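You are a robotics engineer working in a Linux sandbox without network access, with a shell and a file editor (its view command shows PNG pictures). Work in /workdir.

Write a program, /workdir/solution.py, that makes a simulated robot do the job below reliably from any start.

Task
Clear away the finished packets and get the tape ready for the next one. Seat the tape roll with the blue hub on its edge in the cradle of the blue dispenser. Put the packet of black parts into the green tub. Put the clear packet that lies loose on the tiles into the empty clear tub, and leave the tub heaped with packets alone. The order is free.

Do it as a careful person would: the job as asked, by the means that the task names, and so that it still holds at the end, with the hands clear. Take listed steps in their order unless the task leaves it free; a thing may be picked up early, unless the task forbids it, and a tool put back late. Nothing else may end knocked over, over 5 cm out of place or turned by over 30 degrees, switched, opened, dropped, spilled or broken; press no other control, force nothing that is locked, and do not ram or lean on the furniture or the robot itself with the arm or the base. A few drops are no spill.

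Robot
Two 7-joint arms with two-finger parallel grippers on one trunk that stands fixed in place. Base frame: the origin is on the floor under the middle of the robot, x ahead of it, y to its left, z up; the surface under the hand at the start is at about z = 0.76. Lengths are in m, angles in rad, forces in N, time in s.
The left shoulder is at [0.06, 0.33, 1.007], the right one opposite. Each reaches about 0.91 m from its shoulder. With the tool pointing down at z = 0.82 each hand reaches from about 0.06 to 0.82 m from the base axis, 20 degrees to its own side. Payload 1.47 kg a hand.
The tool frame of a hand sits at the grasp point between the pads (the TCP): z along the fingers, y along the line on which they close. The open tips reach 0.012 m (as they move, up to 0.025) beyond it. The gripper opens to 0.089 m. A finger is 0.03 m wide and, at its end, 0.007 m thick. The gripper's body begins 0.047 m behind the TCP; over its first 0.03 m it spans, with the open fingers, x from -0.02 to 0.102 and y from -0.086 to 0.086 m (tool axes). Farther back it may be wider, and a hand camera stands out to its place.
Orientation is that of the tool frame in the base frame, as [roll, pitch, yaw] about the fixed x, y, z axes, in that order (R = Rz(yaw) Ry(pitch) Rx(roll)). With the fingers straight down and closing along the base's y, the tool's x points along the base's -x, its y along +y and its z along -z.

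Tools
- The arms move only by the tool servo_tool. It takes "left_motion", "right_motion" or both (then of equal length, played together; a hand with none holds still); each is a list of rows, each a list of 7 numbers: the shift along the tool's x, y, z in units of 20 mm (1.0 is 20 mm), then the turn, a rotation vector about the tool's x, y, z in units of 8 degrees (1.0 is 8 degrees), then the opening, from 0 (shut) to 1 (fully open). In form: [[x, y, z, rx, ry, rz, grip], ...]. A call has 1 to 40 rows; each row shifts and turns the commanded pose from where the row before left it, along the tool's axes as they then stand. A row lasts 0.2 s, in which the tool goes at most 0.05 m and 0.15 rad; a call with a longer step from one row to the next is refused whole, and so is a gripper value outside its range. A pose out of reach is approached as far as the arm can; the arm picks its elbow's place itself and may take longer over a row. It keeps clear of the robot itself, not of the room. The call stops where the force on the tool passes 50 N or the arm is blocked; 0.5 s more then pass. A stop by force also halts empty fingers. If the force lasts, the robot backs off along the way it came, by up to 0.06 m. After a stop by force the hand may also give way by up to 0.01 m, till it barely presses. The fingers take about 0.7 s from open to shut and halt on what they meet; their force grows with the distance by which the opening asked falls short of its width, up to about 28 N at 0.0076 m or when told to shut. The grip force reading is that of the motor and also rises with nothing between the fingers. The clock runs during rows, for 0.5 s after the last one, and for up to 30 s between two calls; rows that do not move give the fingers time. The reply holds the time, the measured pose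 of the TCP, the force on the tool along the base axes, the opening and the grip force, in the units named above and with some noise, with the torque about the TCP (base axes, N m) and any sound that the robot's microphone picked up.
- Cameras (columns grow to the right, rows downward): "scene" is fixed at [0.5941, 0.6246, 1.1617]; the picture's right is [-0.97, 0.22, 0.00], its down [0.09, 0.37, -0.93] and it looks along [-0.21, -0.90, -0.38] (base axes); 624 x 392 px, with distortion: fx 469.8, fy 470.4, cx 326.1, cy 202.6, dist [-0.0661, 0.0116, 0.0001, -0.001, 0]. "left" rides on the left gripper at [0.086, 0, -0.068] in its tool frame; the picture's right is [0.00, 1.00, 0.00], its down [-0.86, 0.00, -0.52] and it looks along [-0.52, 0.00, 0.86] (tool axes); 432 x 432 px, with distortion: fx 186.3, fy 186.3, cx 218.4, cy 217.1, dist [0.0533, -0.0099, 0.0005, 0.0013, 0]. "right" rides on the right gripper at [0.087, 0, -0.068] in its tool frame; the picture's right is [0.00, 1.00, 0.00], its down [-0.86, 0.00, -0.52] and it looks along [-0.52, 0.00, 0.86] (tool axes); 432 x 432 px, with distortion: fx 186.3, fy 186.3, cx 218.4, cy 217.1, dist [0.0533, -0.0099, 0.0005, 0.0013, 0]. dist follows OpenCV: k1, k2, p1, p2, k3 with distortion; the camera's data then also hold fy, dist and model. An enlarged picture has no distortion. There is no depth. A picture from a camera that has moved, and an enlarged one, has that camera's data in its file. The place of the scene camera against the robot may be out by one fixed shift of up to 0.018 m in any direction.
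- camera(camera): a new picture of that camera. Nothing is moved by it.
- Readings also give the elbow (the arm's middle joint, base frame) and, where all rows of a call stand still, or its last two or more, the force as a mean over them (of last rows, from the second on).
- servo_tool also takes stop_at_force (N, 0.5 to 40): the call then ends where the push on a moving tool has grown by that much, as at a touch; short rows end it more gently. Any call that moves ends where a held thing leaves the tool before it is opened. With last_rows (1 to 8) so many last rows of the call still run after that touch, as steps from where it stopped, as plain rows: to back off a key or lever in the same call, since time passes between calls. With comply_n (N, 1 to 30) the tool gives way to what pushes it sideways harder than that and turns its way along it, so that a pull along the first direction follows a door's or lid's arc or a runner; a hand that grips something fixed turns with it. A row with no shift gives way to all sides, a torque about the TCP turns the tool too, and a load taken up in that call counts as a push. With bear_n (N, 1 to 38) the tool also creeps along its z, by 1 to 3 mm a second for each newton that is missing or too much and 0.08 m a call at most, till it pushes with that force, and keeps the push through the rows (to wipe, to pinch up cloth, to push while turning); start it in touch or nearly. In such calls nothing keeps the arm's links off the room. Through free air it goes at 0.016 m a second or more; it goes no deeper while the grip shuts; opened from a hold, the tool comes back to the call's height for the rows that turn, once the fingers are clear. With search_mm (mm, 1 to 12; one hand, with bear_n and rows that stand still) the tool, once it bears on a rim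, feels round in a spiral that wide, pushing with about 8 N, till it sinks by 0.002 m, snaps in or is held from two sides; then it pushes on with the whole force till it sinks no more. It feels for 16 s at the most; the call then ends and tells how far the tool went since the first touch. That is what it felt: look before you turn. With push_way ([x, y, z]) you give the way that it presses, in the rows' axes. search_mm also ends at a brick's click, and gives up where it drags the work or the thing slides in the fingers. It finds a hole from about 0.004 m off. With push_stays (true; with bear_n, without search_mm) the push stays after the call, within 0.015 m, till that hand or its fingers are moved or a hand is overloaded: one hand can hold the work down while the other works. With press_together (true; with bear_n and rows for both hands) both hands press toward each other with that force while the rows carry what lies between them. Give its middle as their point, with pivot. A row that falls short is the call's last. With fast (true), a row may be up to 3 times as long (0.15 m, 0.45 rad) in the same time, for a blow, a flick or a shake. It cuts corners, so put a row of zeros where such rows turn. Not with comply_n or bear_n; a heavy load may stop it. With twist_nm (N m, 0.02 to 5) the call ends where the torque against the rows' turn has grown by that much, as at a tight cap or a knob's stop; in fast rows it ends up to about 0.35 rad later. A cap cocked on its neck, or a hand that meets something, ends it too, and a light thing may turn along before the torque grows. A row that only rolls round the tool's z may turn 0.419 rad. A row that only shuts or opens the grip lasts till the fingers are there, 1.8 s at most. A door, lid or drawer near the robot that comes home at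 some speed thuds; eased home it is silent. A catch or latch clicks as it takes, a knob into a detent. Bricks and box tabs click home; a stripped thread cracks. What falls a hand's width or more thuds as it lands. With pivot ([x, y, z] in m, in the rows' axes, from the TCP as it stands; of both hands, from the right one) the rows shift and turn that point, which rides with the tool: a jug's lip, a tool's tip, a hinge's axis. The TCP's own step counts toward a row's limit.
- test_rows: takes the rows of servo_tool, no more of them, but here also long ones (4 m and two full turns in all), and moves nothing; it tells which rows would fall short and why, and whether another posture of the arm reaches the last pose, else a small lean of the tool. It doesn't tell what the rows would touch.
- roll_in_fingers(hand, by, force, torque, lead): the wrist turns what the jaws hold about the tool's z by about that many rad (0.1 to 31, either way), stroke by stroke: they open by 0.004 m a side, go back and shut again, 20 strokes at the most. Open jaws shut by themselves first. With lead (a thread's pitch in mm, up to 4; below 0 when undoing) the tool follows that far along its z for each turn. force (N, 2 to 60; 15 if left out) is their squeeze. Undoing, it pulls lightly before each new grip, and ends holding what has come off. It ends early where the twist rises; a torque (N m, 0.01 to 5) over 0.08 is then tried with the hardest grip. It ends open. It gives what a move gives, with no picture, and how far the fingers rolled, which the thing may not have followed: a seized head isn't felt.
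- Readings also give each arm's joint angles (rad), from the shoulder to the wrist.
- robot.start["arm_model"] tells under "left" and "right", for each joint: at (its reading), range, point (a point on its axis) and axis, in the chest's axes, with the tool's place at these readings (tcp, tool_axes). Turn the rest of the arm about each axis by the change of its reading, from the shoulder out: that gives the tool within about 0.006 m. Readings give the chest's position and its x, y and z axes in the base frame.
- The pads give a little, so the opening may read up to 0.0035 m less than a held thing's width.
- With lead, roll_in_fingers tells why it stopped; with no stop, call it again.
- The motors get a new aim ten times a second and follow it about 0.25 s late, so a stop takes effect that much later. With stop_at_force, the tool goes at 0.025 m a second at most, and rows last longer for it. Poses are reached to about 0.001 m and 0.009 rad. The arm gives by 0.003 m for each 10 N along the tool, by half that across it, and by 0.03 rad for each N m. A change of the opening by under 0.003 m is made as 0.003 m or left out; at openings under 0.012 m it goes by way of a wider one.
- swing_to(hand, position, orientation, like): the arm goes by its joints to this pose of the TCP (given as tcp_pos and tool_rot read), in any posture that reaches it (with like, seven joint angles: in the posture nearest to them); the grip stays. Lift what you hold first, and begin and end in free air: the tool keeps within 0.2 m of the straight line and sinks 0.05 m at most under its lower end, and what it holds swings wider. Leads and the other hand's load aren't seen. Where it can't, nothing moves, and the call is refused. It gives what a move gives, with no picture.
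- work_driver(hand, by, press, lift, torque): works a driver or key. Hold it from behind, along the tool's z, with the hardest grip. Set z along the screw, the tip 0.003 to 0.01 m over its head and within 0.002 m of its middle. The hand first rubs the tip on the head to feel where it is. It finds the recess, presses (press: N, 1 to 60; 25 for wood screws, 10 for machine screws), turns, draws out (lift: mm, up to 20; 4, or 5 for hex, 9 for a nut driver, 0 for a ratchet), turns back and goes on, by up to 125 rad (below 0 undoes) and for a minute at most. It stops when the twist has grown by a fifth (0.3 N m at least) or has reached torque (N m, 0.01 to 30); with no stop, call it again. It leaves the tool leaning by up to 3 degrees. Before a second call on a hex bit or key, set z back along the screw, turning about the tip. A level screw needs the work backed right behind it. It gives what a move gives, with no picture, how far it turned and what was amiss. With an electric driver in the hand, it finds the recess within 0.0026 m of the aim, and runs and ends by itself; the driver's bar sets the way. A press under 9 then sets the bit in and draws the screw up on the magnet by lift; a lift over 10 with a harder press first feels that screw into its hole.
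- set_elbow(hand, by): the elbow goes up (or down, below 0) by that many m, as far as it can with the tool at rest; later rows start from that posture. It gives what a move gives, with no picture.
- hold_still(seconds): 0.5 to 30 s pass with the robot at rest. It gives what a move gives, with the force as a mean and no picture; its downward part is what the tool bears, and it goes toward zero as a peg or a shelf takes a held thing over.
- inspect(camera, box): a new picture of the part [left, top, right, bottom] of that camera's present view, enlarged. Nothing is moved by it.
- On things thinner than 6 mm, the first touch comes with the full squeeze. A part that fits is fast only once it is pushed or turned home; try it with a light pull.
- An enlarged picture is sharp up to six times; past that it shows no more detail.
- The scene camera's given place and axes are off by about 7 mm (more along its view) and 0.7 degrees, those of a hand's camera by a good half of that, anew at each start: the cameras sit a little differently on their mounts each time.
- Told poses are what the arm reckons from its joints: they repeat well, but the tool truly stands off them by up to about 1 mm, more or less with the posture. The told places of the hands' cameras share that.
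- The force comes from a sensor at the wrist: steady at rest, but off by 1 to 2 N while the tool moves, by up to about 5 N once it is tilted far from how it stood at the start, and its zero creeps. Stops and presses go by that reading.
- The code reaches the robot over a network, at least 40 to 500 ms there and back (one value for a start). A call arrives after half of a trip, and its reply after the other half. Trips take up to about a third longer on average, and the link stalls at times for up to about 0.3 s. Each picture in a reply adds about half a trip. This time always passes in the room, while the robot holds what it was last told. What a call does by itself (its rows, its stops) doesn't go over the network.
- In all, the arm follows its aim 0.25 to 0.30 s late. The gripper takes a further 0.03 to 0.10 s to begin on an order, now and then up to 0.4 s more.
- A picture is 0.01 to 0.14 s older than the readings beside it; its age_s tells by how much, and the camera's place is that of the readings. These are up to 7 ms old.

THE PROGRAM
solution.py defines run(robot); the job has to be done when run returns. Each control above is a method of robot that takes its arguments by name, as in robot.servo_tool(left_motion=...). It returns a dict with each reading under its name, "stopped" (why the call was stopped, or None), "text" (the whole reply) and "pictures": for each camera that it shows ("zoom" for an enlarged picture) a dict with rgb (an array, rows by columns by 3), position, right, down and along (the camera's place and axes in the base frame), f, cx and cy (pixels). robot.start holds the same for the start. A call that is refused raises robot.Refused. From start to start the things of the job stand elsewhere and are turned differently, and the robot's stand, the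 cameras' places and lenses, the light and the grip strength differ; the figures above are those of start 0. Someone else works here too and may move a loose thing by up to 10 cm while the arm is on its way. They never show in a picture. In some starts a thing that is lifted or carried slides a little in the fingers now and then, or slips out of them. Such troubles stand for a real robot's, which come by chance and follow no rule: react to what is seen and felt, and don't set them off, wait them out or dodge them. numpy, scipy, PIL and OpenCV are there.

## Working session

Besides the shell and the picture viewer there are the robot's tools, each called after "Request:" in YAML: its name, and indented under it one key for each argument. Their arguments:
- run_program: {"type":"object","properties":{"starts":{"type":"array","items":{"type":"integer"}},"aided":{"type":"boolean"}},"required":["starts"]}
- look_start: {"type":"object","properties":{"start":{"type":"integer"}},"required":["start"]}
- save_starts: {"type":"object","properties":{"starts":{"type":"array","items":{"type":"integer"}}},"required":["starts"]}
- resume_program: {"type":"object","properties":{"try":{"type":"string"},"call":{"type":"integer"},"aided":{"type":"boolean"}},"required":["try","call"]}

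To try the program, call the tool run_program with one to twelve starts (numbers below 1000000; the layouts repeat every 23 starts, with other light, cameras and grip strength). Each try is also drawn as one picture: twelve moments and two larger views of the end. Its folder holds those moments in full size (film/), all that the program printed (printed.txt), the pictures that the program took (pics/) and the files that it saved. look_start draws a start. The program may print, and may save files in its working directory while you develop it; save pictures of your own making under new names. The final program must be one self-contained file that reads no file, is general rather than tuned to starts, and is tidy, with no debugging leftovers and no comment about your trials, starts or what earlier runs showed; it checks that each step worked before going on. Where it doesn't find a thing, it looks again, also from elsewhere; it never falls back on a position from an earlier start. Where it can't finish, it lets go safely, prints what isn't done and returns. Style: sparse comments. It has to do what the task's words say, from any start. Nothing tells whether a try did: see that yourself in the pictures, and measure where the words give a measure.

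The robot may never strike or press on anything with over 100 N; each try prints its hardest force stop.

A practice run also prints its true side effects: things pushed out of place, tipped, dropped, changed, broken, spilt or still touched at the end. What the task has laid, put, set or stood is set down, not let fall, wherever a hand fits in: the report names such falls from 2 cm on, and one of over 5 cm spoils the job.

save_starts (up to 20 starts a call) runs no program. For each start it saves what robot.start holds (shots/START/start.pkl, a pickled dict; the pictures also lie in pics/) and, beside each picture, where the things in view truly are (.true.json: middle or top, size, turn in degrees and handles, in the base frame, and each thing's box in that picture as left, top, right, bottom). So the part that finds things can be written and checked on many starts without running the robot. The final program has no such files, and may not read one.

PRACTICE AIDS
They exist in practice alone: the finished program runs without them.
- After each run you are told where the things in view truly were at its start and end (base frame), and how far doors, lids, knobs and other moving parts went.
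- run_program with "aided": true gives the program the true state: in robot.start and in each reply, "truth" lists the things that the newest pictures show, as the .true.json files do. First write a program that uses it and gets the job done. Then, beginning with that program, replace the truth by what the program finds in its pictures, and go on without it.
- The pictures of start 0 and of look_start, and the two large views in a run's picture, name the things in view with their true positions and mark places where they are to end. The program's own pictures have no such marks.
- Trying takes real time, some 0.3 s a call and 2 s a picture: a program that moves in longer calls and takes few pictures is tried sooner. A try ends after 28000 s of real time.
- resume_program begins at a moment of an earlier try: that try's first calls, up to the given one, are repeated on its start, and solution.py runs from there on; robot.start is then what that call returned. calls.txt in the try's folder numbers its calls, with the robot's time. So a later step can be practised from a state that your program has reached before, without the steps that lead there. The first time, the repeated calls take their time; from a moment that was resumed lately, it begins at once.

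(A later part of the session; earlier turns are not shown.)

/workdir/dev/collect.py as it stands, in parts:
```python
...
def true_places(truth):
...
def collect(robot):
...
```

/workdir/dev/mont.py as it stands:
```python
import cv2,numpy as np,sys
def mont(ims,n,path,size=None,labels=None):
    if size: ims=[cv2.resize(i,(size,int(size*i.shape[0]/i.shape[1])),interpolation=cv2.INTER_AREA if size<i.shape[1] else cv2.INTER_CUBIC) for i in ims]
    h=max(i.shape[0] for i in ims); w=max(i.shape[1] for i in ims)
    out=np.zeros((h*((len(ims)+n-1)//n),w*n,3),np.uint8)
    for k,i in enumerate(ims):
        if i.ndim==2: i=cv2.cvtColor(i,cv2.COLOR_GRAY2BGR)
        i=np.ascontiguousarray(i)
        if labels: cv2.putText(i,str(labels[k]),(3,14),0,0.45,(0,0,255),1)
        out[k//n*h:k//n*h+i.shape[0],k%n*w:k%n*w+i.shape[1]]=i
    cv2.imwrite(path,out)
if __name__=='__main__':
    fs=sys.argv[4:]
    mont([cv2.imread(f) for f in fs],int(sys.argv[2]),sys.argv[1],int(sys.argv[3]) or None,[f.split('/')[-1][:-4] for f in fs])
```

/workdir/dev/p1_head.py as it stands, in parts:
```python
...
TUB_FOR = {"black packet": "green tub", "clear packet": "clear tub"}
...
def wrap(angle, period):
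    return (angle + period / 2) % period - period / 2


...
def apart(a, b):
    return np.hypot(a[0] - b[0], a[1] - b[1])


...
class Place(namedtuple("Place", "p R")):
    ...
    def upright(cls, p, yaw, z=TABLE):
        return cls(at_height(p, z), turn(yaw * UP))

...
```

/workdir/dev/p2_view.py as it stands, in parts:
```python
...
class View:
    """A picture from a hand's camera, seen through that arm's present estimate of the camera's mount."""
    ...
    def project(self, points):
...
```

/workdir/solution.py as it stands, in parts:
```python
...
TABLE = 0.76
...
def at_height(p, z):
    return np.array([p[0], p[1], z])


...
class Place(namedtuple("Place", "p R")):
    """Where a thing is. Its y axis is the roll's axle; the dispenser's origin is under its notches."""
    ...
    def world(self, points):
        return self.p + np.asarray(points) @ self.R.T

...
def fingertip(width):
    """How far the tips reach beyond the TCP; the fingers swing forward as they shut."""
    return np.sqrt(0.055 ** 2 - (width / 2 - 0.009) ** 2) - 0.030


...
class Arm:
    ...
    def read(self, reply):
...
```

Request:
run_program:
  starts: [0,1,5,6,7,8,10,12,13,14]
  aided: true

```text
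start 0: the program ran to its end; ended at 130 s after 90 calls; force stops 0; side effects: none; picture: runs/010_start0/film.png
truly, at the start (base frame, m): tape roll middle [0.599, -0.315, 0.806], turned 24.0 degrees; tape dispenser cradle top [0.73, -0.22, 0.772], turned -90.0 degrees; sleeve packet middle [0.364, -0.437, 0.774], turned -164.0 degrees; green tub middle [0.465, 0.08, 0.787], turned -76.0 degrees; clear tab packet middle [0.554, -0.092, 0.769], turned -134.0 degrees; clear five-packet tub middle [0.658, 0.125, 0.775], turned -90.0 degrees
truly, at the end (base frame, m): tape roll middle [0.731, -0.221, 0.817], turned 90.0 degrees; tape dispenser cradle top [0.73, -0.22, 0.772], turned -90.0 degrees; sleeve packet middle [0.465, 0.078, 0.778]; green tub middle [0.465, 0.08, 0.787], turned -76.0 degrees; clear tab packet middle [0.658, 0.119, 0.773]; clear five-packet tub middle [0.658, 0.125, 0.775], turned -90.0 degrees; tape strip middle [0.73, -0.302, 0.836], turned -90.0 degrees; blue tape dispenser middle [0.73, -0.252, 0.798], turned -90.0 degrees; brown tab packet middle [0.787, 0.115, 0.795], turned -83.0 degrees; brown tab packet middle [0.795, 0.123, 0.77], turned 91.0 degrees; brown tab packet middle [0.806, 0.122, 0.782], turned -87.0 degrees
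truly, parts that move: carton flap turns from 0 (shut) to 80 (open) degrees: -0.1 at the start, -0.1 to -0.1 on the way, -0.1 at the end
black packet right 0.01 0.09 gap 0.132
MOVED black packet [ 0.364 -0.437  0.76 ] [ 0.381 -0.438  0.76 ] at low black packet
MOVED black packet [ 0.381 -0.438  0.76 ] [ 0.408 -0.438  0.76 ] at low black packet
MOVED black packet [ 0.408 -0.438  0.76 ] [ 0.454 -0.439  0.76 ] at over black packet
 w 0.0065
 down 0.7966
clear packet left 0.02 0.1 gap 0.035
 w 0.0041
 down 0.7913
roll 0.01 w 0.0252
 rel [ 0.0069 -0.0008  0.0467] yaw -1.57 [0. 0.]
 axle z 0.8179
 roll end [ 0.731 -0.221  0.817]

start 1: the program ran to its end; ended at 105 s after 73 calls; force stops 0; side effects: none; picture: runs/010_start1/film.png
truly, at the start (base frame, m): tape roll middle [0.614, -0.184, 0.806], turned 38.0 degrees; tape dispenser cradle top [0.73, -0.12, 0.772], turned -90.0 degrees; sleeve packet middle [0.392, -0.147, 0.774], turned 8.0 degrees; green tub middle [0.382, 0.1, 0.787], turned -141.0 degrees; clear tab packet middle [0.638, -0.038, 0.769], turned 71.0 degrees; clear five-packet tub middle [0.612, 0.202, 0.775], turned 7.0 degrees
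truly, at the end (base frame, m): tape roll middle [0.545, -0.1, 0.781], turned 23.0 degrees; tape dispenser cradle top [0.73, -0.12, 0.772], turned -90.0 degrees; sleeve packet middle [0.384, 0.102, 0.778]; green tub middle [0.382, 0.1, 0.787], turned -141.0 degrees; clear tab packet middle [0.624, 0.206, 0.77]; clear five-packet tub middle [0.614, 0.202, 0.775], turned 7.0 degrees; blue tape dispenser middle [0.73, -0.152, 0.798], turned -90.0 degrees; brown tab packet middle [0.787, 0.215, 0.795], turned -83.0 degrees; brown tab packet middle [0.795, 0.223, 0.77], turned 91.0 degrees; brown tab packet middle [0.806, 0.222, 0.782], turned -87.0 degrees
truly, parts that move: carton flap turns from 0 (shut) to 80 (open) degrees: -0.1 at the start, -0.1 to -0.1 on the way, -0.1 at the end
black packet right 0.13 0.03 gap 0.096
 w 0.0072
 down 0.7922
clear packet left 2.73 0.02 gap 0.018
MOVED clear packet [ 0.638 -0.038  0.76 ] [ 0.664 -0.047  0.76 ] at at clear packet
 w 0.0015
 down 0.7986
roll 0.08 w 0.0249
SETBACK roll stopped in row 4 (right hand): the held thing left the tool; the commanded pose is now the measured one [ 0.6078 -0.1889  0.9314]
 roll end [ 0.545 -0.1    0.781]

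start 5: the program ran to its end; ended at 126 s after 80 calls; force stops 0; side effects: none; picture: runs/010_start5/film.png
truly, at the start (base frame, m): tape roll middle [0.639, -0.393, 0.806], turned -43.0 degrees; tape dispenser cradle top [0.73, -0.22, 0.772], turned -90.0 degrees; sleeve packet middle [0.422, -0.226, 0.774], turned -139.0 degrees; green tub middle [0.37, 0.078, 0.787], turned 80.0 degrees; clear tab packet middle [0.757, -0.086, 0.769], turned -54.0 degrees; clear five-packet tub middle [0.589, 0.095, 0.775], turned 129.0 degrees; brown tab packet middle [0.787, 0.115, 0.795], turned -83.0 degrees
truly, at the end (base frame, m): tape roll middle [0.73, -0.219, 0.818], turned 90.0 degrees; tape dispenser cradle top [0.73, -0.22, 0.772], turned -90.0 degrees; sleeve packet middle [0.369, 0.075, 0.778]; green tub middle [0.37, 0.078, 0.787], turned 80.0 degrees; clear tab packet middle [0.604, 0.089, 0.772]; clear five-packet tub middle [0.594, 0.088, 0.775], turned 130.0 degrees; tape strip middle [0.73, -0.302, 0.836], turned -90.0 degrees; blue tape dispenser middle [0.73, -0.252, 0.798], turned -90.0 degrees; brown tab packet middle [0.787, 0.115, 0.795], turned -83.0 degrees; brown tab packet middle [0.795, 0.123, 0.77], turned 91.0 degrees; brown tab packet middle [0.806, 0.122, 0.782], turned -87.0 degrees
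truly, parts that move: carton flap turns from 0 (shut) to 80 (open) degrees: -0.1 at the start, -0.1 to -0.1 on the way, -0.1 at the end
black packet right 0.04 0.07 gap 0.125
 w 0.0063
 down 0.7953
clear packet right 2.29 0.04 gap 0.015
 w 0.0019
 down 0.7983
roll 0.07 w 0.0252
 rel [0.01   0.0006 0.0449] yaw -1.57 [0. 0.]
 axle z 0.8178
 roll end [ 0.73  -0.219  0.818]

start 6: the program ran to its end; ended at 117 s after 82 calls; force stops 0; side effects: none; picture: runs/010_start6/film.png
truly, at the start (base frame, m): tape roll middle [0.654, -0.184, 0.806], turned 86.0 degrees; tape dispenser cradle top [0.73, -0.22, 0.772], turned -90.0 degrees; sleeve packet middle [0.39, -0.255, 0.774], turned 68.0 degrees; green tub middle [0.43, 0.05, 0.787], turned 107.0 degrees; clear tab packet middle [0.614, -0.055, 0.769], turned -110.0 degrees; clear five-packet tub middle [0.64, 0.127, 0.775], turned 123.0 degrees; tape strip middle [0.73, -0.302, 0.836], turned -90.0 degrees; blue tape dispenser middle [0.73, -0.252, 0.798], turned -90.0 degrees
truly, at the end (base frame, m): tape roll middle [0.73, -0.219, 0.818], turned 90.0 degrees; tape dispenser cradle top [0.73, -0.22, 0.772], turned -90.0 degrees; sleeve packet middle [0.429, 0.055, 0.778]; green tub middle [0.43, 0.05, 0.787], turned 107.0 degrees; clear tab packet middle [0.641, 0.125, 0.772]; clear five-packet tub middle [0.64, 0.127, 0.775], turned 123.0 degrees; tape strip middle [0.73, -0.302, 0.836], turned -90.0 degrees; blue tape dispenser middle [0.73, -0.252, 0.798], turned -90.0 degrees; brown tab packet middle [0.787, 0.115, 0.795], turned -83.0 degrees; brown tab packet middle [0.795, 0.123, 0.77], turned 91.0 degrees; brown tab packet middle [0.806, 0.122, 0.782], turned -87.0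 degrees
truly, parts that move: carton flap turns from 0 (shut) to 80 (open) degrees: -0.1 at the start, -0.1 to -0.1 on the way, -0.1 at the end
black packet right 0.06 0.09 gap 0.127
 w 0.0061
 down 0.7953
clear packet left 0.0 0.13 gap 0.026
 w 0.0045
 down 0.7914
roll 2.75 w 0.025
 rel [0.0078 0.0009 0.045 ] yaw -1.57 [0. 0.]
 axle z 0.8181
 roll end [ 0.73  -0.219  0.818]

start 7: the program ran to its end; ended at 126 s after 80 calls; force stops 0; side effects: none; picture: runs/010_start7/film.png
truly, at the start (base frame, m): tape roll middle [0.603, -0.129, 0.806], turned 114.0 degrees; tape dispenser cradle top [0.73, -0.12, 0.772], turned -90.0 degrees; sleeve packet middle [0.365, -0.066, 0.774], turned 43.0 degrees; green tub middle [0.381, 0.207, 0.787], turned -109.0 degrees; clear tab packet middle [0.681, 0.017, 0.769], turned 75.0 degrees; clear five-packet tub middle [0.561, 0.149, 0.775], turned 2.0 degrees
truly, at the end (base frame, m): tape roll middle [0.73, -0.119, 0.818], turned 90.0 degrees; tape dispenser cradle top [0.73, -0.12, 0.772], turned -90.0 degrees; sleeve packet middle [0.382, 0.211, 0.778]; green tub middle [0.381, 0.207, 0.787], turned -109.0 degrees; clear tab packet middle [0.559, 0.147, 0.772]; clear five-packet tub middle [0.561, 0.151, 0.775], turned 2.0 degrees; tape strip middle [0.73, -0.202, 0.836], turned -90.0 degrees; blue tape dispenser middle [0.73, -0.152, 0.798], turned -90.0 degrees; brown tab packet middle [0.787, 0.215, 0.795], turned -83.0 degrees; brown tab packet middle [0.795, 0.223, 0.77], turned 91.0 degrees; brown tab packet middle [0.806, 0.222, 0.782], turned -87.0 degrees
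truly, parts that move: carton flap turns from 0 (shut) to 80 (open) degrees: -0.1 at the start, -0.1 to -0.1 on the way, -0.1 at the end
black packet right 0.04 0.06 gap 0.107
 w 0.0066
 down 0.7933
clear packet right 0.49 0.1 gap 0.024
 w 0.0032
 down 0.8059
roll 0.02 w 0.0248
 rel [ 0.0074 -0.0001  0.0456] yaw -1.57 [0.   0.24]
 axle z 0.8174
 roll end [ 0.73  -0.119  0.818]

start 8: the program ran to its end; ended at 107 s after 79 calls; force stops 0; side effects: none; picture: runs/010_start8/film.png
truly, at the start (base frame, m): tape roll middle [0.556, -0.338, 0.806], turned 22.0 degrees; tape dispenser cradle top [0.73, -0.22, 0.772], turned -90.0 degrees; sleeve packet middle [0.336, -0.244, 0.774], turned 31.0 degrees; green tub middle [0.403, 0.124, 0.787], turned 175.0 degrees; clear tab packet middle [0.61, -0.225, 0.769], turned -175.0 degrees; clear five-packet tub middle [0.613, 0.101, 0.775], turned 7.0 degrees
truly, at the end (base frame, m): tape roll middle [0.73, -0.219, 0.818], turned 90.0 degrees; tape dispenser cradle top [0.73, -0.22, 0.772], turned -90.0 degrees; sleeve packet middle [0.404, 0.124, 0.779]; green tub middle [0.403, 0.124, 0.787], turned 175.0 degrees; clear tab packet middle [0.614, -0.263, 0.766]; clear five-packet tub middle [0.607, 0.1, 0.775], turned 7.0 degrees; tape strip middle [0.73, -0.302, 0.836], turned -90.0 degrees; blue tape dispenser middle [0.73, -0.252, 0.798], turned -90.0 degrees; brown tab packet middle [0.787, 0.115, 0.795], turned -83.0 degrees; brown tab packet middle [0.795, 0.123, 0.77], turned 91.0 degrees; brown tab packet middle [0.806, 0.122, 0.782], turned -87.0 degrees
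truly, parts that move: carton flap turns from 0 (shut) to 80 (open) degrees: -0.1 at the start, -0.1 to -0.1 on the way, -0.1 at the end
black packet right 0.03 0.07 gap 0.09
 w 0.0065
 down 0.7922
clear packet left 2.84 0.02 gap 0.021
MOVED clear packet [ 0.61  -0.225  0.76 ] [ 0.614 -0.263  0.76 ] at at clear packet
 w 0.0
 down 0.7881
roll 0.02 w 0.0247
 rel [0.0064 0.001  0.0455] yaw -1.57 [0. 0.]
 axle z 0.8168
 roll end [ 0.73  -0.219  0.818]

start 10: the program ran to its end; ended at 119 s after 86 calls; force stops 0; side effects: none; picture: runs/010_start10/film.png
truly, at the start (base frame, m): tape roll middle [0.632, -0.331, 0.806], turned -15.0 degrees; tape dispenser cradle top [0.73, -0.22, 0.772], turned -90.0 degrees; sleeve packet middle [0.458, -0.285, 0.774], turned 22.0 degrees; green tub middle [0.36, -0.016, 0.787], turned -70.0 degrees; clear tab packet middle [0.738, -0.078, 0.769], turned 135.0 degrees; clear five-packet tub middle [0.563, 0.005, 0.775], turned 147.0 degrees; tape strip middle [0.73, -0.302, 0.836], turned -90.0 degrees
truly, at the end (base frame, m): tape roll middle [0.73, -0.219, 0.818], turned 90.0 degrees; tape dispenser cradle top [0.73, -0.22, 0.772], turned -90.0 degrees; sleeve packet middle [0.359, -0.012, 0.778]; green tub middle [0.36, -0.016, 0.787], turned -70.0 degrees; clear tab packet middle [0.561, 0.011, 0.772]; clear five-packet tub middle [0.56, 0.006, 0.775], turned 147.0 degrees; tape strip middle [0.73, -0.302, 0.836], turned -90.0 degrees; blue tape dispenser middle [0.73, -0.252, 0.798], turned -90.0 degrees; brown tab packet middle [0.787, 0.115, 0.795], turned -83.0 degrees; brown tab packet middle [0.795, 0.123, 0.77], turned 91.0 degrees; brown tab packet middle [0.806, 0.122,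 0.782], turned -87.0 degrees
truly, parts that move: carton flap turns from 0 (shut) to 80 (open) degrees: -0.1 at the start, -0.1 to -0.1 on the way, -0.1 at the end
black packet right 0.02 0.1 gap 0.059
MOVED black packet [ 0.458 -0.285  0.76 ] [ 0.44  -0.278  0.76 ] at low black packet
MOVED black packet [ 0.44  -0.278  0.76 ] [ 0.411 -0.265  0.76 ] at low black packet
MOVED black packet [ 0.411 -0.265  0.76 ] [ 0.371 -0.248  0.76 ] at over black packet
 w 0.0068
 down 0.7931
clear packet right 1.36 0.03 gap 0.02
 w 0.0072
 down 0.7958
roll 0.06 w 0.0248
 rel [ 0.0082 -0.0006  0.0451] yaw -1.57 [0. 0.]
 axle z 0.8173
 roll end [ 0.73  -0.219  0.818]

start 12: the program ran to its end; ended at 130 s after 86 calls; force stops 0; side effects: none; picture: runs/010_start12/film.png
truly, at the start (base frame, m): tape roll middle [0.504, -0.253, 0.806], turned 125.0 degrees; tape dispenser cradle top [0.68, -0.17, 0.772], turned -90.0 degrees; sleeve packet middle [0.326, -0.091, 0.774], turned 158.0 degrees; green tub middle [0.296, 0.09, 0.787], turned 178.0 degrees; clear tab packet middle [0.73, -0.024, 0.769], turned -3.0 degrees; clear five-packet tub middle [0.601, 0.158, 0.775], turned -26.0 degrees; blue tape dispenser middle [0.68, -0.202, 0.798], turned -90.0 degrees
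truly, at the end (base frame, m): tape roll middle [0.68, -0.169, 0.818], turned 90.0 degrees; tape dispenser cradle top [0.68, -0.17, 0.772], turned -90.0 degrees; sleeve packet middle [0.29, 0.09, 0.778]; green tub middle [0.296, 0.09, 0.787], turned 178.0 degrees; clear tab packet middle [0.602, 0.15, 0.771]; clear five-packet tub middle [0.601, 0.158, 0.775], turned -26.0 degrees; tape strip middle [0.68, -0.252, 0.836], turned -90.0 degrees; blue tape dispenser middle [0.68, -0.202, 0.798], turned -90.0 degrees; brown tab packet middle [0.737, 0.165, 0.795], turned -83.0 degrees; brown tab packet middle [0.745, 0.173, 0.77], turned 91.0 degrees; brown tab packet middle [0.756, 0.172, 0.782], turned -87.0 degrees; brown tab packet middle [0.798, 0.197, 0.791], turned -82.0 degrees; clear eight-packet tub middle [0.798, 0.174, 0.775], turned -89.0 degrees; brown tab packet middle [0.801, 0.174, 0.77], turned -89.0 degrees
truly, parts that move: carton flap turns from 0 (shut) to 80 (open) degrees: -0.1 at the start, -0.1 to -0.1 on the way, -0.1 at the end
black packet left 0.0 0.02 gap 0.06
MOVED black packet [ 0.326 -0.091  0.76 ] [ 0.358 -0.163  0.76 ] at low black packet
 w 0.0068
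 down 0.7949
clear packet left 3.53 0.02 gap 0.015
 w 0.0015
 down 0.8016
roll 0.03 w 0.0252
 rel [0.0083 0.0004 0.0452] yaw -4.71 [0. 0.]
 axle z 0.8181
 roll end [ 0.68  -0.169  0.818]

start 13: the program ran to its end; ended at 111 s after 82 calls; force stops 0; side effects: none; picture: runs/010_start13/film.png
truly, at the start (base frame, m): tape roll middle [0.544, -0.247, 0.806], turned -7.0 degrees; tape dispenser cradle top [0.68, -0.12, 0.772], turned -90.0 degrees; sleeve packet middle [0.379, -0.133, 0.774], turned 75.0 degrees; green tub middle [0.314, 0.049, 0.787], turned 157.0 degrees; clear tab packet middle [0.523, 0.017, 0.769], turned 98.0 degrees; clear five-packet tub middle [0.56, 0.201, 0.775], turned 9.0 degrees; blue tape dispenser middle [0.68, -0.152, 0.798], turned -90.0 degrees; brown tab packet middle [0.737, 0.215, 0.795], turned -83.0 degrees
truly, at the end (base frame, m): tape roll middle [0.681, -0.119, 0.818], turned 90.0 degrees; tape dispenser cradle top [0.68, -0.12, 0.772], turned -90.0 degrees; sleeve packet middle [0.316, 0.052, 0.779]; green tub middle [0.314, 0.049, 0.787], turned 157.0 degrees; clear tab packet middle [0.558, 0.202, 0.774]; clear five-packet tub middle [0.56, 0.201, 0.775], turned 9.0 degrees; tape strip middle [0.68, -0.202, 0.836], turned -90.0 degrees; blue tape dispenser middle [0.68, -0.152, 0.798], turned -90.0 degrees; brown tab packet middle [0.737, 0.215, 0.795], turned -83.0 degrees; brown tab packet middle [0.745, 0.223, 0.77], turned 91.0 degrees; brown tab packet middle [0.756, 0.222, 0.782], turned -87.0 degrees; brown tab packet middle [0.798, 0.247, 0.791], turned -82.0 degrees; clear eight-packet tub middle [0.798, 0.224, 0.775], turned -89.0 degrees; brown tab packet middle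 [0.801, 0.224, 0.77], turned -89.0 degrees
truly, parts that move: carton flap turns from 0 (shut) to 80 (open) degrees: -0.1 at the start, -0.1 to -0.1 on the way, -0.1 at the end
black packet right 0.07 0.06 gap 0.031
 w 0.0069
 down 0.7918
clear packet left 0.03 0.03 gap 0.049
 w 0.0053
 down 0.7909
roll 0.01 w 0.0253
 rel [ 0.0095 -0.0011  0.0452] yaw -1.57 [0. 0.]
 axle z 0.8177
 roll end [ 0.681 -0.119  0.818]

start 14: the program ran to its end; ended at 124 s after 82 calls; force stops 0; side effects: none; picture: runs/010_start14/film.png
truly, at the start (base frame, m): tape roll middle [0.63, -0.055, 0.806], turned -151.0 degrees; tape dispenser cradle top [0.73, -0.12, 0.772], turned -90.0 degrees; sleeve packet middle [0.425, -0.185, 0.774], turned 0.0 degrees; green tub middle [0.375, 0.203, 0.787], turned 101.0 degrees; clear tab packet middle [0.594, 0.033, 0.769], turned 1.0 degrees; clear five-packet tub middle [0.631, 0.177, 0.775], turned -57.0 degrees
truly, at the end (base frame, m): tape roll middle [0.731, -0.119, 0.818], turned -90.0 degrees; tape dispenser cradle top [0.73, -0.12, 0.772], turned -90.0 degrees; sleeve packet middle [0.375, 0.202, 0.779]; green tub middle [0.375, 0.203, 0.787], turned 101.0 degrees; clear tab packet middle [0.69, 0.04, 0.769], turned 1.0 degrees; clear five-packet tub middle [0.634, 0.171, 0.775], turned -56.0 degrees; tape strip middle [0.73, -0.202, 0.836], turned -90.0 degrees; blue tape dispenser middle [0.73, -0.152, 0.798], turned -90.0 degrees; brown tab packet middle [0.787, 0.215, 0.795], turned -83.0 degrees; brown tab packet middle [0.795, 0.223, 0.77], turned 91.0 degrees; brown tab packet middle [0.806, 0.222, 0.782], turned -87.0 degrees
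truly, parts that move: carton flap turns from 0 (shut) to 80 (open) degrees: -0.1 at the start, -0.1 to -0.1 on the way, -0.1 at the end
black packet right 0.15 0.09 gap 0.115
 w 0.0069
 down 0.7928
clear packet left 5.2 0.13 gap 0.002
MOVED clear packet [0.594 0.033 0.76 ] [0.69 0.04 0.76] at low clear packet
 w 0.0
 down 0.7891
roll 0.02 w 0.0248
 rel [ 0.0069 -0.0007  0.0449] yaw -1.57 [0.   0.24]
 axle z 0.8175
 roll end [ 0.731 -0.119  0.818]
```

```bash
cd /workdir
cat >> dev/p2_view.py <<'EOF'

    def on_plane(self, pixel, z):
        xy = (np.asarray(pixel, float) - self.centre) / self.f
        if self.dist is not None:
            xy = xy / (1 + self.dist[0] * (xy @ xy))
        camera = self.camera
        ray = camera.R @ [*xy, 1.0]
        return camera.p + ray * (z - camera.p[2]) / min(ray[2], -1e-3)

    def fill(self, image, outlines, value):
        for outline in outlines:
            cv2.fillPoly(image, [np.round(self.project(outline) * 16).astype(np.int32)], value, shift=4)

    def unblocked(self, margin=0.004):
        """Marks the pixels that the gripper itself doesn't cover."""
        inner, tip = self.width / 2, fingertip(self.width)
        parts = [[(inner - margin, tip + margin), (inner + 0.007 + margin, tip + margin),
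                  (inner + 0.018 + margin, -0.01), (inner - margin, -0.03)],
                 [(inner - margin, -0.005), (inner + 0.02 + margin, -0.005), (inner + 0.046 + margin, -0.05),
                  (0.06, -0.07), (0.0, -0.07), (inner - margin, -0.03)]]
        solids = [[(x, side * y, z) for y, z in part for x in (-0.015, 0.015 + margin)]
                  for part in parts for side in (-1, 1)]
        solids.append(list(product((-0.015, 0.038), (-0.1, 0.1), (-0.08, -0.06 + margin))))
        free = np.ones(self.rgb.shape[:2], np.uint8)
        for solid in solids:
            hull = cv2.convexHull(self.project(self.tool.world(solid)).astype(np.int32))
            cv2.fillConvexPoly(free, hull, 0)
        return free

    def from_above(self, grid, z, image=None):
        """Resamples the picture onto a level plane; also tells where it shows that plane."""
        uv = self.project(grid.points(z)).astype(np.float32).reshape(grid.n, grid.n, 2)
        image = self.rgb if image is None else image
        seen = cv2.remap(self.unblocked(), uv[..., 0], uv[..., 1], cv2.INTER_NEAREST)
        return cv2.remap(image, uv[..., 0], uv[..., 1], cv2.INTER_LINEAR, borderMode=cv2.BORDER_REPLICATE), seen > 0


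class Grid:
    """A square patch of the table; columns run along x and rows along y."""

    def __init__(self, middle, radius, cell):
        self.cell, self.n = cell, int(2 * radius / cell) + 1
        self.corner = np.array(middle[:2]) - cell * (self.n - 1) / 2

    def point(self, column, row):
        return at_height(self.corner + self.cell * np.array([column, row]), TABLE)

    def points(self, z=TABLE):
        rows, columns = np.indices((self.n, self.n)).reshape(2, -1)
        return np.c_[self.corner + self.cell * np.c_[columns, rows], np.full(rows.size, z)]
EOF
cat > dev/off.py <<'EOF'
import sys,glob,pickle,os,time
sys.path.insert(0,'/workdir/dev')
from mont import mont
src=''.join(open(f).read() for f in sorted(glob.glob('/workdir/dev/p[1-4]_*.py')))+open('/workdir/dev/collect.py').read()
exec(compile(src,'all','exec'),globals())
np.set_printoptions(precision=4,suppress=True,linewidth=200)
class FakeArm:
    def __init__(s): s.mount=np.zeros(6); s.width=0.089
def load(path):
    log=pickle.load(open(path,'rb')); arms={'left':FakeArm(),'right':FakeArm()}; out=[]; T={}
    for e in log:
        a=arms[e['side']]; a.width=e['width']
        v=View(e['pic'],Place(np.array(e['tcp']),Rotation.from_euler('xyz',e['rot']).as_matrix()),a)
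        if e['truth']: T={**T,**true_places(e['truth'])}
        v.tag=e['tag']; v.T=T; v.side=e['side']; v.truth=e['truth']; v.zoom=v.dist is None or not np.any(v.dist); v.t=e['t']; out.append(v)
    return out
LOGS=sorted(glob.glob('/workdir/runs/*/log.pkl'))
def bgr(a): return np.clip(a,0,255).astype(np.uint8)[...,::-1].copy()
def gray(a,lo,hi): return (np.clip((a-lo)/(hi-lo),0,1)*255).astype(np.uint8)
def nm(p): return p.split('/')[-2]
EOF
cat > /tmp/t.py <<'EOF'
exec(open('/workdir/dev/off.py').read())
ims=[];lab=[]
for p in LOGS[:12]:
    V=load(p)
    v=[v for v in V if v.tag=='survey'][0]
    g=Grid([0.55,0.05],0.4,0.0025); im,seen=v.from_above(g,0.775); ims.append(bgr(im*(0.3+0.7*seen[...,None]))); lab.append(nm(p))
for t in('survey','held clear packet','at roll','dispenser'):
    v=[v for v in V if v.tag==t][1 if t!='at roll' else 0]; ims.append(cv2.resize(bgr(v.rgb*(1,1,1)+(1-v.unblocked())[...,None]*np.array([70,0,0])),(321,321))); lab.append(t)
mont(ims,5,'/tmp/a.png',labels=lab)
EOF
python3 /tmp/t.py
```

```text
(no output)
```

View /tmp/a.png

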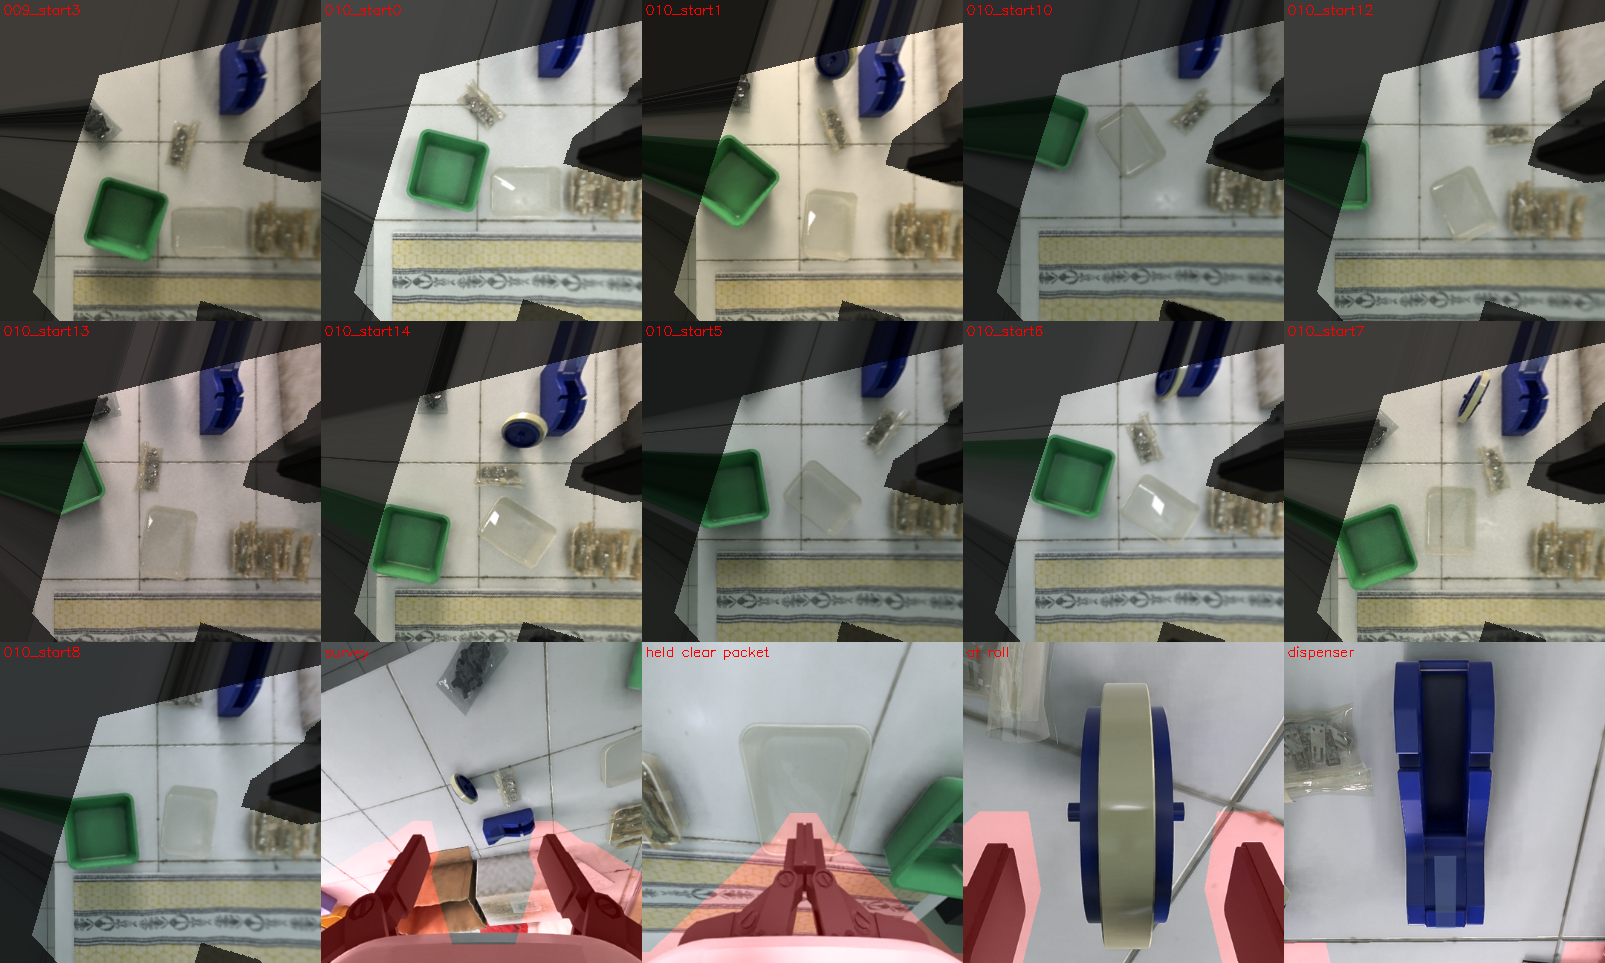

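```bash
cd /workdir; cat > /tmp/t.py <<'EOF'
exec(open('/workdir/dev/off.py').read())
ims=[];lab=[]
for p in [LOGS[i] for i in (0,4,7,9)]:
    V=load(p)
    for v,n in (([v for v in V if v.tag=='survey'][0],'clear tub'),([v for v in V if v.tag=='over clear packet'][0],'clear packet')):
        g=Grid(v.T[n].p,0.19,0.0015); im,seen=v.from_above(g,0.79 if 'tub' in n else 0.768)
        l=np.log(im+4); L=l.mean(2); Y=(l[...,0]+l[...,1])/2-l[...,2]
        ims+=[bgr(im),gray(L-np.median(L[seen]),-0.5,0.2),gray(Y-np.median(Y[seen]),-0.08,0.25)]
mont(ims,6,'/tmp/a.png')
EOF
python3 /tmp/t.py
```

```text
(no output)
```

View /tmp/a.png

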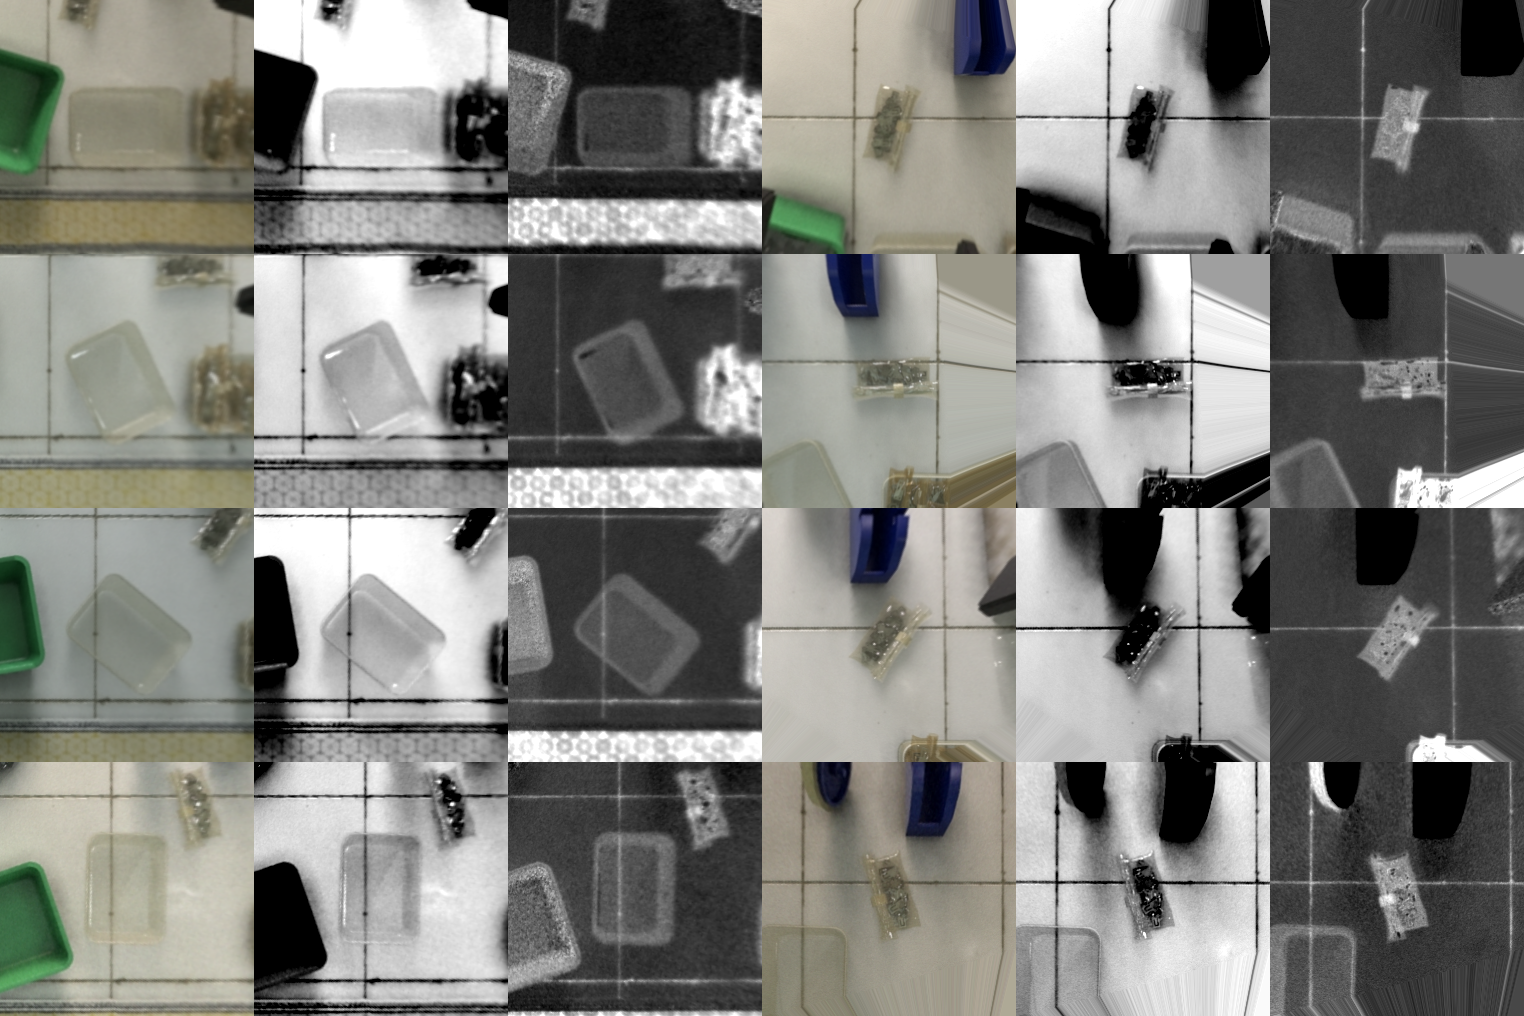

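```bash
cd /workdir; cat > dev/p3_flat.py <<'EOF'


# ---------------------------------------------------------------- finding packets and tubs

def ramp(value, low, high):
    return np.clip((value - low) / (high - low), 0, 1)


def tints(rgb):
    """Lightness, yellowness and greenness in log units, in which shade changes only the first."""
    r, g, b = np.moveaxis(np.log(rgb + 5), -1, 0)
    return np.dstack([(r + g + b) / 3, (r + g) / 2 - b, g - (r + b) / 2]).astype(np.float32)


def against_tiles(tint, seen, cell):
    """The tints less those of the bare tiles round about."""
    bright = seen & (tint[..., 0] > np.percentile(tint[seen][:, 0], 70) - 0.35)
    overall = np.array([np.percentile(tint[bright][:, k], q) for k, q in enumerate((60, 35, 40))], np.float32)
    tiles, window = overall, (int(0.12 / cell) | 1,) * 2
    for slack in (0.035, 0.022, 0.018):
        off = tint - tiles
        bare = seen & (off[..., 0] > -10 * slack) & (off[..., 1] < slack) & (off[..., 1] > -0.12)
        sums = np.dstack([tint, np.ones_like(tint[..., 0])]) * bare[..., None]
        sums = cv2.blur(cv2.blur(sums, window), window)
        tiles = (sums[..., :3] + 0.01 * overall) / (sums[..., 3:] + 0.01)
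    return tint - tiles


def materials(rgb, seen, cell):
    """How much each cell looks like each kind of surface, from 0 to 1."""
    light, yellow, green = np.moveaxis(against_tiles(tints(cv2.GaussianBlur(rgb, (0, 0), 0.8)), seen, cell), -1, 0)
    green = ramp(green - 0.5 * np.maximum(yellow, 0), 0.1, 0.25)
    plain = (1 - green) * ramp(yellow, -0.45, -0.25)
    grey = plain * ramp(-yellow, -0.12, -0.06)
    return {
        "green": green,
        "black": grey * ramp(-light, 0.45, 0.85),
        "smoky": grey * ramp(-light, 0.1, 0.25),
        "film": plain * ramp(yellow, 0.05, 0.1),
        "steel": plain * ramp(yellow, 0.02, 0.06) * ramp(-light, 0.15, 0.4),
        "amber": plain * ramp(yellow, 0.17, 0.26),
        "clear": plain * ramp(yellow, 0.008, 0.06),
    }


class Boxes:
    """Means of the materials over boxes that lie, at one heading, about every cell of a grid."""

    def __init__(self, maps, seen, grid, yaw):
        self.maps, self.cell, self.n = maps, grid.cell, grid.n
        self.warp = cv2.getRotationMatrix2D(((grid.n - 1) / 2,) * 2, np.degrees(yaw), 1)
        self.pad = int(0.11 / grid.cell)
        self.seen = seen.astype(np.float32)
        self.sums = {}

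    def total(self, name, x0, x1, y0, y1):
        if name not in self.sums:
            image = cv2.warpAffine(self.seen * self.maps.get(name, 1), self.warp, (self.n, self.n))
            self.sums[name] = cv2.integral(np.pad(image, self.pad), sdepth=cv2.CV_32F)
        x0, x1, y0, y1 = (self.pad + int(round(v / self.cell + 0.5)) for v in (x0, x1, y0, y1))
        s, n = self.sums[name], self.n
        strip = s[y1:y1 + n] - s[y0:y0 + n]
        return (strip[:, x1:x1 + n] - strip[:, x0:x0 + n]) / ((x1 - x0) * (y1 - y0))

    def mean(self, name, box, unseen):
        share = self.total("seen", *box)
        fill = np.maximum(0.4 - share, 0)
        return (self.total(name, *box) + unseen * fill) / (share + fill)

    def inside(self, name, length, width):
        return self.mean(name, (-length / 2, length / 2, -width / 2, width / 2), 0)

    def sides(self, name, length, width, start, end, unseen):
        """Four strips along a rectangle's sides, from start to end outside it."""
        a, b = length / 2, width / 2
        u, v = a - 0.012, b - 0.012
        strips = [(a + start, a + end, -v, v), (-a - end, -a - start, -v, v),
                  (-u, u, b + start, b + end), (-u, u, -b - end, -b - start)]
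        return np.array([self.mean(name, strip, unseen) for strip in strips])

    def outline(self, name, length, width, band, gap=0.0):
        steps = (self.sides(name, length, width, -band - gap, -gap, 0.5)
                 - self.sides(name, length, width, gap, band + gap, 0.25))
        return 0.75 * steps.mean(0) + 0.25 * steps.min(0)


def like_black_packet(b):
    around = b.sides("black", 0.11, 0.06, 0.004, 0.02, 0.3)
    core = 0.5 * b.inside("black", 0.08, 0.02) + 0.5 * b.inside("black", 0.085, 0.045) - around.max(0)
    return core * (0.8 + 0.5 * b.outline("smoky", 0.128, 0.074, 0.012))


def like_clear_packet(b):
    around = b.sides("film", 0.118, 0.056, 0.004, 0.018, 0.3)
    body = b.inside("film", 0.115, 0.052) - 0.6 * around.mean(0) - 0.4 * around.max(0)
    return (body - 0.7 * b.inside("amber", 0.115, 0.052)) * (0.4 + 0.6 * ramp(b.inside("steel", 0.08, 0.03), 0.1, 0.5))


def like_green_tub(b):
    return b.outline("green", 0.15, 0.15, 0.012)


def like_clear_tub(b):
    return (b.outline("clear", 0.162, 0.116, 0.008, 0.001) * ramp(b.inside("clear", 0.14, 0.095), 0.1, 0.35)
            - 1.5 * b.inside("amber", 0.15, 0.10))


# Scoring function, height of the outline, turn after which it looks the same, least score.
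LOOKS = {
    "black packet": (like_black_packet, 0.012, np.pi, 0.35),
    "clear packet": (like_clear_packet, 0.007, np.pi, 0.35),
    "green tub": (like_green_tub, 0.053, np.pi / 2, 0.45),
    "clear tub": (like_clear_tub, 0.029, np.pi, 0.35),
}


def spot(name, view, near, radius):
    """The best match for a packet or tub within the radius, as (score, place)."""
    judge, height, period, _ = LOOKS[name]
    grid = Grid(near, radius + 0.11, 0.002 if radius < 0.25 else 0.0035)
    rgb, seen = view.from_above(grid, TABLE + height)
    if seen.sum() * grid.cell ** 2 < 0.005:
        return 0.0, None
    maps = materials(rgb, seen, grid.cell)
    rows, columns = np.indices(seen.shape) - (grid.n - 1) / 2
    allowed = np.hypot(rows, columns) * grid.cell <= radius

    def best_at(yaw):
        boxes = Boxes(maps, seen, grid, yaw)
        _, score, _, cell = cv2.minMaxLoc(judge(boxes) * allowed)
        return score, Place.upright(grid.point(*cv2.invertAffineTransform(boxes.warp) @ [*cell, 1]), yaw)

    _, rough = max(map(best_at, np.arange(0, period, np.pi / 18)), key=lambda found: found[0])
    return max(map(best_at, rough.yaw + np.linspace(-0.12, 0.12, 7)), key=lambda found: found[0])
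EOF
cat > dev/evalflat.py <<'EOF'
exec(open('/workdir/dev/off.py').read())
from collections import defaultdict
R=defaultdict(list); pat=sys.argv[1] if len(sys.argv)>1 else ''
def add(key,p,v,n,near,rad):
    s,pl=spot(n,v,near,rad); T=v.T[n]
    R[key].append((nm(p),s,apart(pl.p,T.p)*1000 if pl else 999,abs(np.degrees(wrap(pl.yaw-T.yaw,LOOKS[n][2]))) if pl else 99,pl.p[:2] if pl else None))
t0=time.time()
for p in LOGS:
    if pat not in p: continue
    V=load(p)
    if os.path.exists(p[:-7]+'mount.npy'): [v for v in V if v.side=='right'][0].arm.mount=np.load(p[:-7]+'mount.npy')
    for v in V:
        for n in LOOKS:
            if v.tag=='survey': add((n,'survey',v.side),p,v,n,[0.5,-0.1],0.5)
            elif v.tag in('over '+n,'low '+n): add((n,v.tag.split()[0],v.zoom),p,v,n,v.T[n].p+[0.01,0.02,0],0.14)
            elif 'tub' in n and (v.tag=='in '+n or (v.tag.startswith('held ') and TUB_FOR.get(v.tag[5:])==n)): add((n,v.tag.split()[0],v.zoom,round(v.tool.p[2],1) if v.tag[0]=='i' else v.tool.p[2]>0.88),p,v,n,v.T[n].p+[0.01,0.02,0],0.14)
for k in sorted(R,key=str):
    a=np.array([r[1:4] for r in R[k]]); good=a[:,1]<20
    print(k,'n',len(a),'good',good.sum(),*(('score',np.percentile(a[good,0],[0,50,100]).round(2),'mm',np.percentile(a[good,1],[50,100]).round(1),'deg',np.percentile(a[good,2],[50,100]).round()) if good.any() else ()),'BAD',[(r[0][9:],round(r[1],2)) for r in R[k] if r[2]>=20 and r[1]>0.2])
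print(time.time()-t0)
EOF
python3 dev/evalflat.py
```

```text
('black packet', 'low', False) n 14 good 13 score [0.89 1.07 1.14] mm [ 4.2 11.5] deg [1. 7.] BAD [('0', 1.1)]
('black packet', 'over', False) n 16 good 16 score [0.94 1.06 1.12] mm [ 4.  13.3] deg [0. 7.] BAD []
('black packet', 'over', True) n 16 good 16 score [0.94 1.07 1.13] mm [ 4.  11.5] deg [0. 7.] BAD []
('black packet', 'survey', 'left') n 11 good 4 score [0.63 0.67 0.9 ] mm [11.2 18.1] deg [ 5. 30.] BAD [('1', 0.64), ('5', 0.22)]
('black packet', 'survey', 'right') n 11 good 10 score [0.64 1.   1.13] mm [ 7.3 17.6] deg [ 1. 33.] BAD []
('clear packet', 'low', False) n 11 good 11 score [0.65 0.78 0.91] mm [ 5.9 12.6] deg [2. 4.] BAD []
('clear packet', 'over', False) n 11 good 11 score [0.49 0.71 0.91] mm [ 5.6 12.6] deg [3. 5.] BAD []
('clear packet', 'over', True) n 11 good 11 score [0.55 0.75 0.91] mm [5.6 8.3] deg [1. 4.] BAD []
('clear packet', 'survey', 'left') n 11 good 10 score [0.63 0.71 0.83] mm [ 4.2 11.4] deg [1. 4.] BAD [('8', 0.28)]
('clear packet', 'survey', 'right') n 11 good 11 score [0.53 0.75 0.89] mm [ 5.8 14. ] deg [ 2. 15.] BAD []
('clear tub', 'held', False, np.False_) n 11 good 11 score [0.4  0.52 0.6 ] mm [ 6.8 12.4] deg [2. 8.] BAD []
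('clear tub', 'held', False, np.True_) n 11 good 11 score [0.42 0.55 0.7 ] mm [ 5.2 10.9] deg [1. 4.] BAD []
('clear tub', 'in', False, np.float64(0.9)) n 5 good 5 score [0.4  0.47 0.73] mm [2.8 5.6] deg [2. 3.] BAD []
('clear tub', 'in', False, np.float64(1.0)) n 6 good 6 score [0.56 0.72 0.77] mm [5.4 8.5] deg [1. 2.] BAD []
('clear tub', 'in', True, np.float64(0.9)) n 5 good 5 score [0.25 0.48 0.59] mm [3.  6.2] deg [2. 3.] BAD []
('clear tub', 'in', True, np.float64(1.0)) n 6 good 6 score [0.51 0.7  0.78] mm [5.5 8.5] deg [1. 2.] BAD []
('clear tub', 'survey', 'left') n 11 good 9 score [0.34 0.54 0.67] mm [ 4.2 12.5] deg [1. 5.] BAD [('0', 0.26), ('6', 0.37)]
('clear tub', 'survey', 'right') n 11 good 5 score [0.35 0.43 0.49] mm [12.2 17.3] deg [1. 6.] BAD [('3', 0.26), ('1', 0.3), ('12', 0.25), ('13', 0.34), ('14', 0.39), ('6', 0.46)]
('green tub', 'held', False, np.False_) n 11 good 11 score [0.4  0.45 0.53] mm [ 9.6 19. ] deg [1. 4.] BAD []
('green tub', 'held', False, np.True_) n 11 good 11 score [0.36 0.49 0.59] mm [ 7.  17.5] deg [1. 2.] BAD []
('green tub', 'in', False, np.float64(0.9)) n 7 good 7 score [0.34 0.49 0.56] mm [ 5.  17.8] deg [2. 3.] BAD []
('green tub', 'in', False, np.float64(1.0)) n 4 good 4 score [0.38 0.47 0.6 ] mm [2.5 4.2] deg [3. 5.] BAD []
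('green tub', 'in', True, np.float64(0.9)) n 7 good 6 score [0.39 0.44 0.49] mm [6.2 9. ] deg [2. 3.] BAD [('7', 0.35)]
('green tub', 'in', True, np.float64(1.0)) n 4 good 3 score [0.4  0.46 0.6 ] mm [2.2 3.2] deg [1. 2.] BAD [('5', 0.33)]
('green tub', 'survey', 'left') n 11 good 11 score [0.38 0.51 0.55] mm [5.1 9.7] deg [1. 4.] BAD []
('green tub', 'survey', 'right') n 11 good 3 score [0.44 0.47 0.48] mm [16.6 17.7] deg [5. 6.] BAD [('3', 0.32), ('1', 0.37), ('12', 0.32), ('13', 0.32), ('14', 0.32), ('5', 0.42), ('7', 0.32), ('8', 0.4)]
31.874265670776367
```

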